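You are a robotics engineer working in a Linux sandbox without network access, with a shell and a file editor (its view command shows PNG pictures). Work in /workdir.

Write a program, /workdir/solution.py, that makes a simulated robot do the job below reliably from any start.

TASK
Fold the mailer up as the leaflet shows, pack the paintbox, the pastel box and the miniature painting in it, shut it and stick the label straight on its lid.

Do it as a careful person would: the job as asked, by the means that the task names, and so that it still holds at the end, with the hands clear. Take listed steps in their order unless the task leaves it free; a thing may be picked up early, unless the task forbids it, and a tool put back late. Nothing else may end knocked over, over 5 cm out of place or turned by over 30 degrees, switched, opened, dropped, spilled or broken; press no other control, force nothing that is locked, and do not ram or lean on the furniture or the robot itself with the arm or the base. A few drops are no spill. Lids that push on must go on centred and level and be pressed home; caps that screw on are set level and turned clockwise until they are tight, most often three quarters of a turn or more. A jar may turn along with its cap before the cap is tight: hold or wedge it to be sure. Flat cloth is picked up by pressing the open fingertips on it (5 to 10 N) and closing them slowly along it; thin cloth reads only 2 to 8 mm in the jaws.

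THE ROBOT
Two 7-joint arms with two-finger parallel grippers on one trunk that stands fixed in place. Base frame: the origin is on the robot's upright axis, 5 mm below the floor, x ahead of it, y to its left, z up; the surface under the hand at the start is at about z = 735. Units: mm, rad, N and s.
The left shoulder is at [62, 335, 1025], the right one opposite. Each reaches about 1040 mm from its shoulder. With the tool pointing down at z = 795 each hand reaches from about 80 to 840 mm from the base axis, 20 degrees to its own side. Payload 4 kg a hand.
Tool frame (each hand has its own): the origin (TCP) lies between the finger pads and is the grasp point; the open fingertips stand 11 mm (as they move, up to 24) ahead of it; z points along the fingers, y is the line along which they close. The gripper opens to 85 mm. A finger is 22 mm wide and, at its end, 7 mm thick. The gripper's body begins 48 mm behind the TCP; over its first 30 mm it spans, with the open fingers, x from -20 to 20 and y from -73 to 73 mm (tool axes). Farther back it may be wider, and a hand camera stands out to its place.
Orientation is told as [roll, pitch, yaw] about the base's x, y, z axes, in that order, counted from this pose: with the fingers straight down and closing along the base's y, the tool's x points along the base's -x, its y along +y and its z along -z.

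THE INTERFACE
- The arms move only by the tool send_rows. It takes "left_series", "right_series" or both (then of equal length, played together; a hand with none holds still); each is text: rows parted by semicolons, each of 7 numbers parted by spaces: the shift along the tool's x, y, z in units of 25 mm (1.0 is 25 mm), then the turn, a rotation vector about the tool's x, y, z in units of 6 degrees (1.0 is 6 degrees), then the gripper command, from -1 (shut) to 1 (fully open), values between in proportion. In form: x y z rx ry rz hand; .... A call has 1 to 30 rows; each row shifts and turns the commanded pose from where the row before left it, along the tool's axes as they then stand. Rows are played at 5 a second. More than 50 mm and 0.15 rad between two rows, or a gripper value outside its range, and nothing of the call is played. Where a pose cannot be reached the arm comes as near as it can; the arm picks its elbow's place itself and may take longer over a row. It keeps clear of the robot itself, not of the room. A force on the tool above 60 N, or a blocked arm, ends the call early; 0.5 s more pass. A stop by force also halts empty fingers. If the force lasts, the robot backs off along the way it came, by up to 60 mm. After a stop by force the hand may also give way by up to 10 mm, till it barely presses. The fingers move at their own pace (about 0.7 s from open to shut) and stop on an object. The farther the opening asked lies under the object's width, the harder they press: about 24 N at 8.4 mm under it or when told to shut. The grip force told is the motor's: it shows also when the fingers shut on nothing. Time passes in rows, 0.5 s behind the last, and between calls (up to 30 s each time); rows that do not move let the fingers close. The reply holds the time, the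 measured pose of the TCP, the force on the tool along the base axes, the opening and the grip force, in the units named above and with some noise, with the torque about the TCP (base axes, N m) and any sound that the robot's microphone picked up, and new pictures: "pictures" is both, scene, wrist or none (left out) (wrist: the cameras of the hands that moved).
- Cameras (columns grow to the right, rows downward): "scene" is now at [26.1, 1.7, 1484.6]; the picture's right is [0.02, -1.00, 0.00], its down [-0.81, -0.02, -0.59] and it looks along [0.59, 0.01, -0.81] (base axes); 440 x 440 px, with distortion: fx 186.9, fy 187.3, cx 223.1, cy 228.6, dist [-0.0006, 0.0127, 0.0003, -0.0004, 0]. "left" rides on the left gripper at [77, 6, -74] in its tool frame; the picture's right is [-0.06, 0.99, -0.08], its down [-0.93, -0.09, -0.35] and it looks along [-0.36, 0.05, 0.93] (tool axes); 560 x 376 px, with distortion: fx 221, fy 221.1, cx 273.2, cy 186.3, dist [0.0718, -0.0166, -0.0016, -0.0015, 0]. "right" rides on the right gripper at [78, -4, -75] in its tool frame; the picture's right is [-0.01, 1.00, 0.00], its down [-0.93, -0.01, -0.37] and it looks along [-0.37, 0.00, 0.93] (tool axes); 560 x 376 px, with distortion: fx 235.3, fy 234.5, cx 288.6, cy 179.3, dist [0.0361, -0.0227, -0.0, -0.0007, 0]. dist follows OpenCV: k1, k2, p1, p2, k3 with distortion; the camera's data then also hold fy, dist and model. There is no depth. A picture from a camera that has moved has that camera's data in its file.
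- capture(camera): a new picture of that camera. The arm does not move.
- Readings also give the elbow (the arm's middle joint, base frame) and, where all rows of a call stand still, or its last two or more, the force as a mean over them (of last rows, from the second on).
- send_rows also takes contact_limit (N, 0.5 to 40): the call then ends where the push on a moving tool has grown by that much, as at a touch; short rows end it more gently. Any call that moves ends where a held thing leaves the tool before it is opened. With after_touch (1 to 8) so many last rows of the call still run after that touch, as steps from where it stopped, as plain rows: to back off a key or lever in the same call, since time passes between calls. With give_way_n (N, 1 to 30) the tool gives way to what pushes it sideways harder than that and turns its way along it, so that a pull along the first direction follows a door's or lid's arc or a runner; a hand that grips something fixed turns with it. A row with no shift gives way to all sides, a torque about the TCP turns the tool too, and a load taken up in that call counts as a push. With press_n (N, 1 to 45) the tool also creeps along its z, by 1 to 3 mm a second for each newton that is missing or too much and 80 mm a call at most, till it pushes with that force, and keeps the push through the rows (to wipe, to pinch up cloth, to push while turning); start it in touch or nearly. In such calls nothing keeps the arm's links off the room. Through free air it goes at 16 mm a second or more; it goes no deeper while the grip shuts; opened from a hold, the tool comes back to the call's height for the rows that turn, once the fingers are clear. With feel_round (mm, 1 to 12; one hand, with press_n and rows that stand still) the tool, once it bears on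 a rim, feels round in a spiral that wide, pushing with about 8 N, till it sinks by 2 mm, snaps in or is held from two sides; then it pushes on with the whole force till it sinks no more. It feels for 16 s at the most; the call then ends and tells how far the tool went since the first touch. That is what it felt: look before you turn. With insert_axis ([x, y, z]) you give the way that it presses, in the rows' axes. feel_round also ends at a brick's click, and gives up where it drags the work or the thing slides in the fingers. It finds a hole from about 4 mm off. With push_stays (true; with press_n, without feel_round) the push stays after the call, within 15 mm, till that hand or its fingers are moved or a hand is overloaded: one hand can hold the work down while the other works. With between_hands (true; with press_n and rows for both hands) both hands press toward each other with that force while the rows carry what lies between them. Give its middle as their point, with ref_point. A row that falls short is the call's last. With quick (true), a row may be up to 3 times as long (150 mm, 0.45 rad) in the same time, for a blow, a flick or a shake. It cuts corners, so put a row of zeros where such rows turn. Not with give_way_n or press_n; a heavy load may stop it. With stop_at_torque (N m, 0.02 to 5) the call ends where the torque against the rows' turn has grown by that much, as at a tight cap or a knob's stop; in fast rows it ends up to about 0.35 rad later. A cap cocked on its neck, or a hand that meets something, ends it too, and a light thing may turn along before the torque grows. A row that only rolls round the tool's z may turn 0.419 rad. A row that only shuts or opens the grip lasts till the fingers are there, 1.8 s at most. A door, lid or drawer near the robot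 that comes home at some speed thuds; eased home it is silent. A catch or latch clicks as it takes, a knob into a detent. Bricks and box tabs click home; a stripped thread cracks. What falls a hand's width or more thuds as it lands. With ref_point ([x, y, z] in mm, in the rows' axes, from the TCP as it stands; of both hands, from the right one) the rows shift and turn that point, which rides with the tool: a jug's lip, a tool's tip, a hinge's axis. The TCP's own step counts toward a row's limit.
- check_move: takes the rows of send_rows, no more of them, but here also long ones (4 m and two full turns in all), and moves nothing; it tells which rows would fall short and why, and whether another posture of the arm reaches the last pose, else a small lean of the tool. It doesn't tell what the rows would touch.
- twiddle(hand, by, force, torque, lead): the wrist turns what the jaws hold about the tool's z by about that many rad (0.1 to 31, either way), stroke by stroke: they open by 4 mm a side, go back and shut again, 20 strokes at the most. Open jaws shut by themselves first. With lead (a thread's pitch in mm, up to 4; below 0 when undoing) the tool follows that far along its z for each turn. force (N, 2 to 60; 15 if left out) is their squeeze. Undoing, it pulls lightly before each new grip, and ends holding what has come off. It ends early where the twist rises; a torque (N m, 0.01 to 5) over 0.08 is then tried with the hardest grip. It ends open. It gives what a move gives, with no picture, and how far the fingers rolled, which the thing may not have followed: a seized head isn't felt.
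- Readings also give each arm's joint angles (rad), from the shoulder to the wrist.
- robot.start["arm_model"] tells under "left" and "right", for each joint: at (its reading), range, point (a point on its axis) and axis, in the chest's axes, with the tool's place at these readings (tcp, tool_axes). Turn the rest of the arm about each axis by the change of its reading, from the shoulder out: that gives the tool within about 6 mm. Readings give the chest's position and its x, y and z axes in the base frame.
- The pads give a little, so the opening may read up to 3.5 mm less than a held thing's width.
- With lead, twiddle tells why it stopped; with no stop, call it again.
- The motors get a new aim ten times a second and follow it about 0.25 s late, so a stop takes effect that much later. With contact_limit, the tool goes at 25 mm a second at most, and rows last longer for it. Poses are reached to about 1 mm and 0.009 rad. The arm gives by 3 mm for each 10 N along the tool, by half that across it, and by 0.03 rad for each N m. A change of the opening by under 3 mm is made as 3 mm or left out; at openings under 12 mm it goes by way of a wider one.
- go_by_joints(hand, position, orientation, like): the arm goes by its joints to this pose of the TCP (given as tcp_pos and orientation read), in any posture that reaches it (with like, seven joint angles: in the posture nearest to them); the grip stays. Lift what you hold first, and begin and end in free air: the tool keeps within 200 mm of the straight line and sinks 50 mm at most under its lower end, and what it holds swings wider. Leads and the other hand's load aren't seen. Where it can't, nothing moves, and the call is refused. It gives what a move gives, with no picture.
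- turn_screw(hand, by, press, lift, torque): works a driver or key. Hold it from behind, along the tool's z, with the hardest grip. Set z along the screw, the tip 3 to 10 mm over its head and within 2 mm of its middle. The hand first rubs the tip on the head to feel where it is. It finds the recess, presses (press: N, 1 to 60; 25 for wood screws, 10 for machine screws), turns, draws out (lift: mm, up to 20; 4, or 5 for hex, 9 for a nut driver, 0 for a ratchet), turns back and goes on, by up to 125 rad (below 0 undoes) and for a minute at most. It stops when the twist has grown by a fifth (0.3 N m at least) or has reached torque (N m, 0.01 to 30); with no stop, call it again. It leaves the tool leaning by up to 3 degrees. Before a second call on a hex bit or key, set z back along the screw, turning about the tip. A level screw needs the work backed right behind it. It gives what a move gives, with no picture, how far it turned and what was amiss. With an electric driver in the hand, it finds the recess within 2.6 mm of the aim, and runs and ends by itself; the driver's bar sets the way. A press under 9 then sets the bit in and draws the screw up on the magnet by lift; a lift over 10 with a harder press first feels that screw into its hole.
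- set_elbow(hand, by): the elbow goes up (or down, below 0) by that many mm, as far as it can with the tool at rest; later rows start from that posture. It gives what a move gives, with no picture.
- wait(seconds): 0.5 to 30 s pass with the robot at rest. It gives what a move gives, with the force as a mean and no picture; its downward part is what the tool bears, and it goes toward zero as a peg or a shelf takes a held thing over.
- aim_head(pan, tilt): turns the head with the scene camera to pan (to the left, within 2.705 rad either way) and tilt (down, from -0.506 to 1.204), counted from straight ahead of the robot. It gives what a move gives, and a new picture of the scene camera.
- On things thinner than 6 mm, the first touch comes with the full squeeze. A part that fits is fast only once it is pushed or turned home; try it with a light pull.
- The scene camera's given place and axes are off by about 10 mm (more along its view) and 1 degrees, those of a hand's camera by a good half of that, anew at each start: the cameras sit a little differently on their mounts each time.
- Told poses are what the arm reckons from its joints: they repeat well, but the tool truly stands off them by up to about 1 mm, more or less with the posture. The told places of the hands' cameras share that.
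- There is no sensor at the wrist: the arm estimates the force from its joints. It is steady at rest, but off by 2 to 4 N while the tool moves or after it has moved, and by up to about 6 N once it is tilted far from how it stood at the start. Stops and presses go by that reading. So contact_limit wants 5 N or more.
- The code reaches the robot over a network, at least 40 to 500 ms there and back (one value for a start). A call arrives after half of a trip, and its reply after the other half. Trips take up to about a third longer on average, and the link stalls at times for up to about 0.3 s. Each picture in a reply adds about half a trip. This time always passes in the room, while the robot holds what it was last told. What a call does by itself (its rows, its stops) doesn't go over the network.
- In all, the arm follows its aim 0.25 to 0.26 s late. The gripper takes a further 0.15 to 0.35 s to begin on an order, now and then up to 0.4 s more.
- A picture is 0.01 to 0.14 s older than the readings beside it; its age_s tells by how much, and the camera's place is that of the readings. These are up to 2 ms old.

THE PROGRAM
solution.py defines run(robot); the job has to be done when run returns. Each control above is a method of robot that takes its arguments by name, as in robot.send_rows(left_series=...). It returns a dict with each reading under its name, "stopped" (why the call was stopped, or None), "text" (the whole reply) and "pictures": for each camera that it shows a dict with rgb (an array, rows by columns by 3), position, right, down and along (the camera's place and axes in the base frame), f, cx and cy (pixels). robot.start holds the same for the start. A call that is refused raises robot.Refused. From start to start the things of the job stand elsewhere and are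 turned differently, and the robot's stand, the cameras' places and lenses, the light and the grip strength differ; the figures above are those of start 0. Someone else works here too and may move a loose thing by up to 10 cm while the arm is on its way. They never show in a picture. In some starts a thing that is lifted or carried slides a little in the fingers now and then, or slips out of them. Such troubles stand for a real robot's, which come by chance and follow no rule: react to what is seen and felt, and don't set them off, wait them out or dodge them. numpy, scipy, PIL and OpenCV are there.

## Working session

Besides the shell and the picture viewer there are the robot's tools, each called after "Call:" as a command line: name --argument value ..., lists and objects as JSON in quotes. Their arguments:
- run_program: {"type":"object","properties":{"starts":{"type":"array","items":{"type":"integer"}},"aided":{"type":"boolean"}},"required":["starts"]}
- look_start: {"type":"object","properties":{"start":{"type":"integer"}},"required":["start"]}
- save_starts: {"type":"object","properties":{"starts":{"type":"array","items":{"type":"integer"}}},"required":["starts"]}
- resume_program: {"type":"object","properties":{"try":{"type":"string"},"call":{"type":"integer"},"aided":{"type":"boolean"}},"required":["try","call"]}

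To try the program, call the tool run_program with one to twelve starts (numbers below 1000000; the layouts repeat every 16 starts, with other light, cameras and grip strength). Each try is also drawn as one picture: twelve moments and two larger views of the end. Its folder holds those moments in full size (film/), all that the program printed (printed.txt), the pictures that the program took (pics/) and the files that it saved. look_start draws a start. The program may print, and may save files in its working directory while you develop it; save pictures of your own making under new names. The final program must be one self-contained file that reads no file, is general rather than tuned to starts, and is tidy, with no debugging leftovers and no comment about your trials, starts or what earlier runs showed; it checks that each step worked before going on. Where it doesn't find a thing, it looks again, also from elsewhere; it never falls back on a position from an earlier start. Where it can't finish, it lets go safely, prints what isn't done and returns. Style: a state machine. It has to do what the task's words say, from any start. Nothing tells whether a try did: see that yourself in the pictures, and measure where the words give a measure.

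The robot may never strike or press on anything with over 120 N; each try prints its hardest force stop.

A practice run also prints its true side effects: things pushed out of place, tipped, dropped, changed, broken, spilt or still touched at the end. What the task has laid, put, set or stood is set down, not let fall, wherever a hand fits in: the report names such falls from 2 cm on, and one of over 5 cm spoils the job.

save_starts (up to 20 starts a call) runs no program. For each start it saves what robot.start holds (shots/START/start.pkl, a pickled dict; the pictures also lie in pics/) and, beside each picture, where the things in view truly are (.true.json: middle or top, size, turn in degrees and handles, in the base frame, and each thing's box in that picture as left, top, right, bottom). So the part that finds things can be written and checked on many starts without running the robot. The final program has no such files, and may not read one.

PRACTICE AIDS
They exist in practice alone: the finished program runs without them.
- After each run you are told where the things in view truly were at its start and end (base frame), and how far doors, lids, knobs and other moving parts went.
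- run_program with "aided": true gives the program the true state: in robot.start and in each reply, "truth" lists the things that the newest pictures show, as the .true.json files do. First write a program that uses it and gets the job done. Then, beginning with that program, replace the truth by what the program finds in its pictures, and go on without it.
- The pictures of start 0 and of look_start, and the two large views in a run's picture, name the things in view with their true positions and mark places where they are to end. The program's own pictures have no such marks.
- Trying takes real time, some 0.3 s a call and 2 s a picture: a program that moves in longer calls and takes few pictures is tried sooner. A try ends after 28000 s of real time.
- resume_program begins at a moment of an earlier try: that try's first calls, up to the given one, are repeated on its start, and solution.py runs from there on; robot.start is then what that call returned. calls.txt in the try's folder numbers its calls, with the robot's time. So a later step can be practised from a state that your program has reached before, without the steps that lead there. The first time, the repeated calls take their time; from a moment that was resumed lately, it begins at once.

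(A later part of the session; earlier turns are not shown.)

```bash
cd /workdir; ls runs/051_start15; for r in 049 050 051 052; do echo == $r; cut -c1-150 runs/${r}_start15/log.txt | sed 's/  */ /g' | head -24; done
```

```text
calls.txt
data.txt
film
film.png
log.txt
pics
printed.txt
solution.py
== 049
grip #341 t700 l tip[-27.2 -38. 0.4] err[ 1.9 -0.1 0.3] F[-0.8 -1.8 -1.2] g0.4
 [447.0, -392.0, 801.0] [800.0, 802.0] 0 [482.0, -399.0, 764.0]
a10 #343 t703 l tip[-27. -37.9 3.9] err[ 2. -0.3 -0.1] F[1.9 1.9 0.9] g0.4
 [447.0, -392.0, 804.0] [800.0, 807.0] 0 [482.0, -399.0, 764.0]
a20 #345 t705 l tip[-27.1 -36.8 7.6] err[ 1.9 -0.3 -0. ] F[2.1 0.2 0.1] g0.4
 [447.0, -392.0, 806.0] [800.0, 813.0] 0 [482.0, -399.0, 764.0]
a30 #347 t707 l tip[-26.9 -35.5 11.4] err[ 2.1 -0.5 0.4] F[ 0.7 -1.3 1.3] g0.4
 [447.0, -392.0, 809.0] [800.0, 817.0] 0 [482.0, -399.0, 764.0]
up #349 t710 l tip[-27.1 -35.2 11.8] err[ 1.9 -0.2 -3.1] F[ 2.4 1.1 -4.3] g0.4
 [447.0, -392.0, 809.0] [800.0, 818.0] 0 [482.0, -399.0, 764.0]
up #351 t712 l tip[-26.7 -35.1 18.3] err[ 2.3 -0. -0.7] F[ 3.2 0.5 -1. ] g0.4
 [447.0, -393.0, 812.0] [800.0, 825.0] 11 [482.0, -399.0, 764.0]
up #353 t714 l tip[-26.8 -35.4 21.9] err[ 2.2 -0.4 -1.1] F[ 0.5 0.9 -1.7] g0.4
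 [447.0, -392.0, 815.0] [801.0, 828.0] 11 [482.0, -399.0, 764.0]
up #355 t716 l tip[-27. -35.3 26.5] err[ 2. -0.3 -0.5] F[ 0.7 1.1 -2.7] g0.4
 [446.0, -392.0, 817.0] [801.0, 833.0] 15 [482.0, -399.0, 764.0]
up #357 t719 l tip[-27. -35.3 30.2] err[ 2. -0.3 -0.8] F[ 1.8 1.5 -1.9] g0.4
 [446.0, -392.0, 819.0] [801.0, 836.0] 18 [482.0, -399.0, 764.0]
up #359 t721 l tip[-27.1 -35.3 34.3] err[ 1.8 -0.2 -0.7] F[ 1.1 -0.3 -1.6] g0.4
 [445.0, -392.0, 821.0] [801.0, 840.0] 22 [482.0, -399.0, 764.0]
up #361 t723 l tip[-27.1 -35.3 37.8] err[ 1.8 -0.2 -1.2] F[ 0.8 -0.6 -1.5] g0.4
 [445.0, -392.0, 823.0] [801.0, 844.0] 25 [482.0, -399.0, 764.0]
up #363 t726 l tip[-27.2 -35.2 41.8] err[ 1.8 -0.1 -1.2] F[ 0.9 0.5 -1.6] g0.4
 [444.0, -392.0, 825.0] [801.0, 848.0] 28 [482.0, -399.0, 764.0]
== 050
up #365 t729 l tip[-26.9 -39. 67.9] err[ 2.1 -1. -0.1] F[ 3.3 -1.3 -2.7] g0.4
 [434.0, -389.0, 842.0] [805.0, 879.0] 45 -107.0 [482.0, -399.0, 764.0]
p10 #368 t732 l tip[-27.5 -38.9 54. ] err[ 1.5 -1. -0.9] F[-0.1 -0.3 -2.3] g0.4
 [441.0, -390.0, 837.0] [807.0, 866.0] 31 -106.0 [482.0, -399.0, 764.0]
p0 #371 t734 l tip[-26.5 -38.7 54.4] err[ 2.5 -0.7 -0.5] F[ 3. 0.9 -2.2] g0.4
 [442.0, -391.0, 842.0] [817.0, 867.0] 25 -105.0 [482.0, -399.0, 764.0]
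r25 #374 t737 l tip[-26.8 -38.4 74.2] err[ 2.3 -0.5 -0.8] F[ 0.5 0.3 -0.8] g0.4
 [444.0, -384.0, 848.0] [812.0, 885.0] 40 -105.0 [482.0, -399.0, 764.0]
== 051
hover #374 t741 l tip[ 2.9 -37.9 146.7] err[ 2. -2. -0.3] F[ 2.2 -1.4 -0.9] g0.4 r tip[109.4 10.8 149.7] err[-0.5 0.8 -0.3] F[-1.5 0.7 0.2] g0.
 [ 28.5 -7.4 127.9] [824.0, 884.0] 31 -90.0
z45 #376 t745 l tip[ 3.2 -36.1 116.5] err[ 2.2 -2.1 -0.4] F[ 1. -1.4 -1. ] g0.4 r tip[109.8 10.5 149.6] err[-0.3 0.5 -0.4] F[-1.1 0.2 0.3] g0.0
 [29.8 -3.5 98.9] [798.0, 851.0] 30 -89.0
z35 #378 t748 l tip[ 2.6 -35.8 106.8] err[ 1.6 -1.9 -0.1] F[ 2.1 -3.1 -1.4] g0.4 r tip[109.8 10.5 149.6] err[-0.3 0.5 -0.4] F[-1.2 0.2 0.2] g0.0
 [30.1 -0.5 92.9] [799.0, 838.0] 23 -87.0
z27 #380 t750 l tip[ 3.1 -36.4 100.1] err[ 2.1 -2.5 1.2] F[ 0.8 -2.3 4. ] g0.4 r tip[109.7 10.5 149.7] err[-0.3 0.4 -0.3] F[-1.1 0.2 0.3] g0.0
 [30.1 0.5 87.9] [799.0, 829.0] 18 -86.0
z22 #382 t752 l tip[ 3.4 -37.4 98.6] err[ 2.4 -3.4 4.8] F[ 0.5 -4.9 11.1] g0.4 r tip[109.7 10.4 149.8] err[-0.3 0.3 -0.2] F[-1.1 0.2 0.3] g0.0
 [30.1 -0.5 86.9] [799.0, 828.0] 17 -86.0
press #385 t756 l tip[ 3.5 -37.3 98.3] err[ 2.5 -3.4 4.6] F[ 1.3 -4. 11. ] g0.4 r tip[59.2 35.1 75.6] err[-0.7 0.1 3.8] F[-0.2 -2.4 9.2] g0.0
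 [30. -1.5 85.9] [797.0, 828.0] 24 -90.0
open #387 t759 l tip[ 5.2 -38.1 101.6] err[ 4.1 -4.3 8. ] F[ 1.2 -2.8 3.7] g10.3 r tip[59.1 35.2 75.1] err[-0.8 0.2 3.3] F[-0.4 -2.2 8.6] g0.0
 [30.9 -2.5 85.9] [797.0, 826.0] 27 -89.0
back #389 t762 l tip[ -1.1 -44.9 95.5] err[ 1.7 -2.1 -0.4] F[ 0.6 -1.1 -0.6] g12.2 r tip[59.1 35.8 75.2] err[-0.9 0.7 3.4] F[-0.7 -1.2 8.2] g0.0
 [28.9 -2.4 82.9] [797.0, 820.0] 8 -86.0
back #391 t764 l tip[ -4.6 -54.1 98.2] err[ 2.1 -2.2 0.2] F[ 0.1 0.4 -1.6] g12.2 r tip[59.1 35.9 75.2] err[-0.9 0.8 3.4] F[-0.8 -1.1 8.1] g0.0
 [28.9 -2.4 81.9] [797.0, 818.0] 6 -86.0
back #393 t766 l tip[ -9.6 -63.4 99.9] err[ 1.1 -2.5 -0.1] F[ 0.6 -0.7 -1.9] g12.2 r tip[59.1 35.8 75.2] err[-0.9 0.7 3.4] F[-0.7 -1.1 8.1] g0.0
 [28.8 -3.4 70.9] [795.0, 799.0] 2 -85.0
== 052
v #124 t241 r tip[232.3 -59.7 109. ] err[ 2.3 0.4 -1.1] F[-0.4 0.9 -0.3] g85.1
 LFE=-10.4 LIW=0.3 LLW=0.0 RBE=88.9 RFE=90.4 RIW=-0.0 RLW=0.0 ROW=0.0 RWT=0.0 | [-3 -4 2] -85 0
v #126 t243 r tip[152. -60.2 149.1] err[ 2.1 -0.2 -1. ] F[-0.2 1.3 -0. ] g85.1
 FW=82.9 LFE=-10.4 LIW=0.3 LLW=0.0 RBE=88.9 RFE=90.4 RIW=-0.0 RLW=0.0 ROW=0.0 RWT=0.0 | [-3 -4 2] -85 0
v #128 t246 r tip[ 31.9 -170.3 149.3] err[ 1.9 -0.3 -0.7] F[-1. 2.4 0.2] g85.1
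 FW=82.9 LBE=-8.4 LFE=-10.4 LIW=0.3 LLW=0.0 LOW=0.0 LWT=0.0 L=1.0 RBE=88.9 RFE=90.4 | [-3 -4 2] -85 0
[-0.9, 0.48, -1.24, 2.0, 0.52, 1.05, 1.06]
[-1.4, 0.68, -1.74, 2.0, 1.02, 1.05, 1.06] t: 251.6
left_tcp_pos: [381.2, 174.4, 914.1]
left_orientation: [-0.522, 0.0, 0.07]
left_force: [-0.2, -0.9, -2.5]
left_wrist_torque: [-0.19, -0.01, -0.06]
left_opening: 0.0
left_gripper_force: 16.1
left_joint angles: [-0.923, 0.859, -1.513, 2.168, 0.66, 0.693, 2.171]
left_elbow: [240.9, 588.1, 1304.0]
right_tcp_pos: [392.5, -324.5, 936.7]
right_orientation: [-0.005, 0.002, -1.499]
right_force: [0.6, 0.7, 0.7]
right_wrist_torque: [-0.03, -0.03, -0.09]
right_opening: 85.1
right_gripper_force: 0.0
right_joint angles: [-0.948, 0.635, -1.447, 1.993, 0.689, 1.164, 0.853]
right_elbow: [193.8, -535.0, 1367.1]
```

```bash
cd /workdir; tail -n 16 runs/051_start15/solution.py | cut -c1-260 | grep -v ^STATE; tail -n 9 runs/045_start15/solution.py | cut -c1-220 | grep -v ^STATE; tail -n 12 runs/040_start15/solution.py | cut -c1-220 | grep -v ^STATE
```

```text
    d=V(sind(psi),cosd(psi),0)
    return rot(X,-pitch)@frame(d,cam*np.cross(d,Z))
def run(robot):
    b=Bot(robot); h='left'
    def sh(t):
        b.snap('right'); l=b.new.get('label',{}); b.show(t); log('      ',l and b.W.T@(l['centre']-b.o),l.get('foot_top_z'),l.get('tilt'),l.get('yaw'))
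    b.o=V(491,-16,726.1); b.W=rot(Z,-85.3)
    P=lambda z,p,dy=0: T(V(1,-36+dy,72+z),labeltool(60,p),0)
    b.go(left=[lift(b.at(h),30),shift(P(90,10),V(60,60,0)),P(75,10)],right=lift(b.at('right'),100))
    Rr=rot(Y,15)@frame(-Z,-X)
    b.do('right',T(V(110,10,150),Rr,0),settle=2); sh('hover')
    for z in (45,35,27,22):
        b.do(h,P(z,15,2),step=3,settle=3); sh('z%d'%z)
    b.do('right',[T(V(60,35,100),Rr,0),onto(T(V(60,35,0),Rr,0),76)]); b.by('right',V(0,0,-7),step=2,settle=3); sh('press')
    b.do(h,(None,None,12),settle=3); sh('open')
    for i in range(3): b.by(h,V(-4,-9,2),step=3,settle=3); sh('back')
    b.by(h,Z*60,step=5,settle=2); b.show('up',h,o)
def run(robot):
    b=Bot(robot); CARD.update(TRAY); CARD.update({('wing',1):93,('wing',-1):93,'lid':None,'back':91,'tuck':52})
    s=-1; h='left'; o='right'
    for a0,a1 in ((0,25),(25,50),(50,63)): b.do(h,[diepose(s,a,110,0) for a in np.linspace(a0,a1,7)],settle=1); b.show('lid%d'%a1,h,o)
    b.do(h,[lidpose(s,63,25,62,45),lidpose(s,63,15,80,45),lidpose(s,65,5,80,45)],step=6,settle=1); b.show('open',h,o)
    b.do(h,[lidpose(s,a,5,80,45) for a in (70,76,82,86,89)],step=5,settle=1); b.show('down',h,o)
    b.by(h,b.comp(h)@V(0,0,-15),step=2,settle=2); b.show('press',h,o); wait(b,10)
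    b.by(h,Z*60,step=5,settle=2); b.show('up',h,o); wait(b,20); b.show('end',None,'scene')
    b.do(M,(None,None,4),settle=3); b.show('pinch',M,M); p=b.at(M)
    for F in (35,50,60,35): b.do(M,shift(p,b.comp(M)@V(0,0,-F)-Z*4),step=2,settle=2); b.show('press',M,M)
    CARD.update({('outer',s):90,('top',s):90,('inner',s):90})
def run(robot):
    b=Bot(robot); s=-1; M,P=HAND[s],HAND[-s]
    R=rolltool(s,0,26)
    def at(g,z,gg=None): p=T(V(s*(100-g/2),20,z),R,g); return (p[0],p[1],g if gg is None else gg)
    b.do(M,[at(36,39)],step=3,settle=2); b.do(M,[at(36,19)],step=5,settle=1); b.show('deep',M,M)
    b.do(M,[at(36,19,0),at(36,19,0),at(20,20,0)],step=5,settle=2); b.show('pinch',M,M)
    for i in range(2): b.do(M,[at(b.last[M+'_opening'],21,0)],step=3,settle=3); b.show('pinch',M,M); log(b.last[M+'_gripper_force'])
    p=at(10,14,0)
    for F in (20,35,45,55,35): b.do(M,shift(p,b.comp(M)@V(0,0,-F)),step=2,settle=2); b.show('press',M,M)
```

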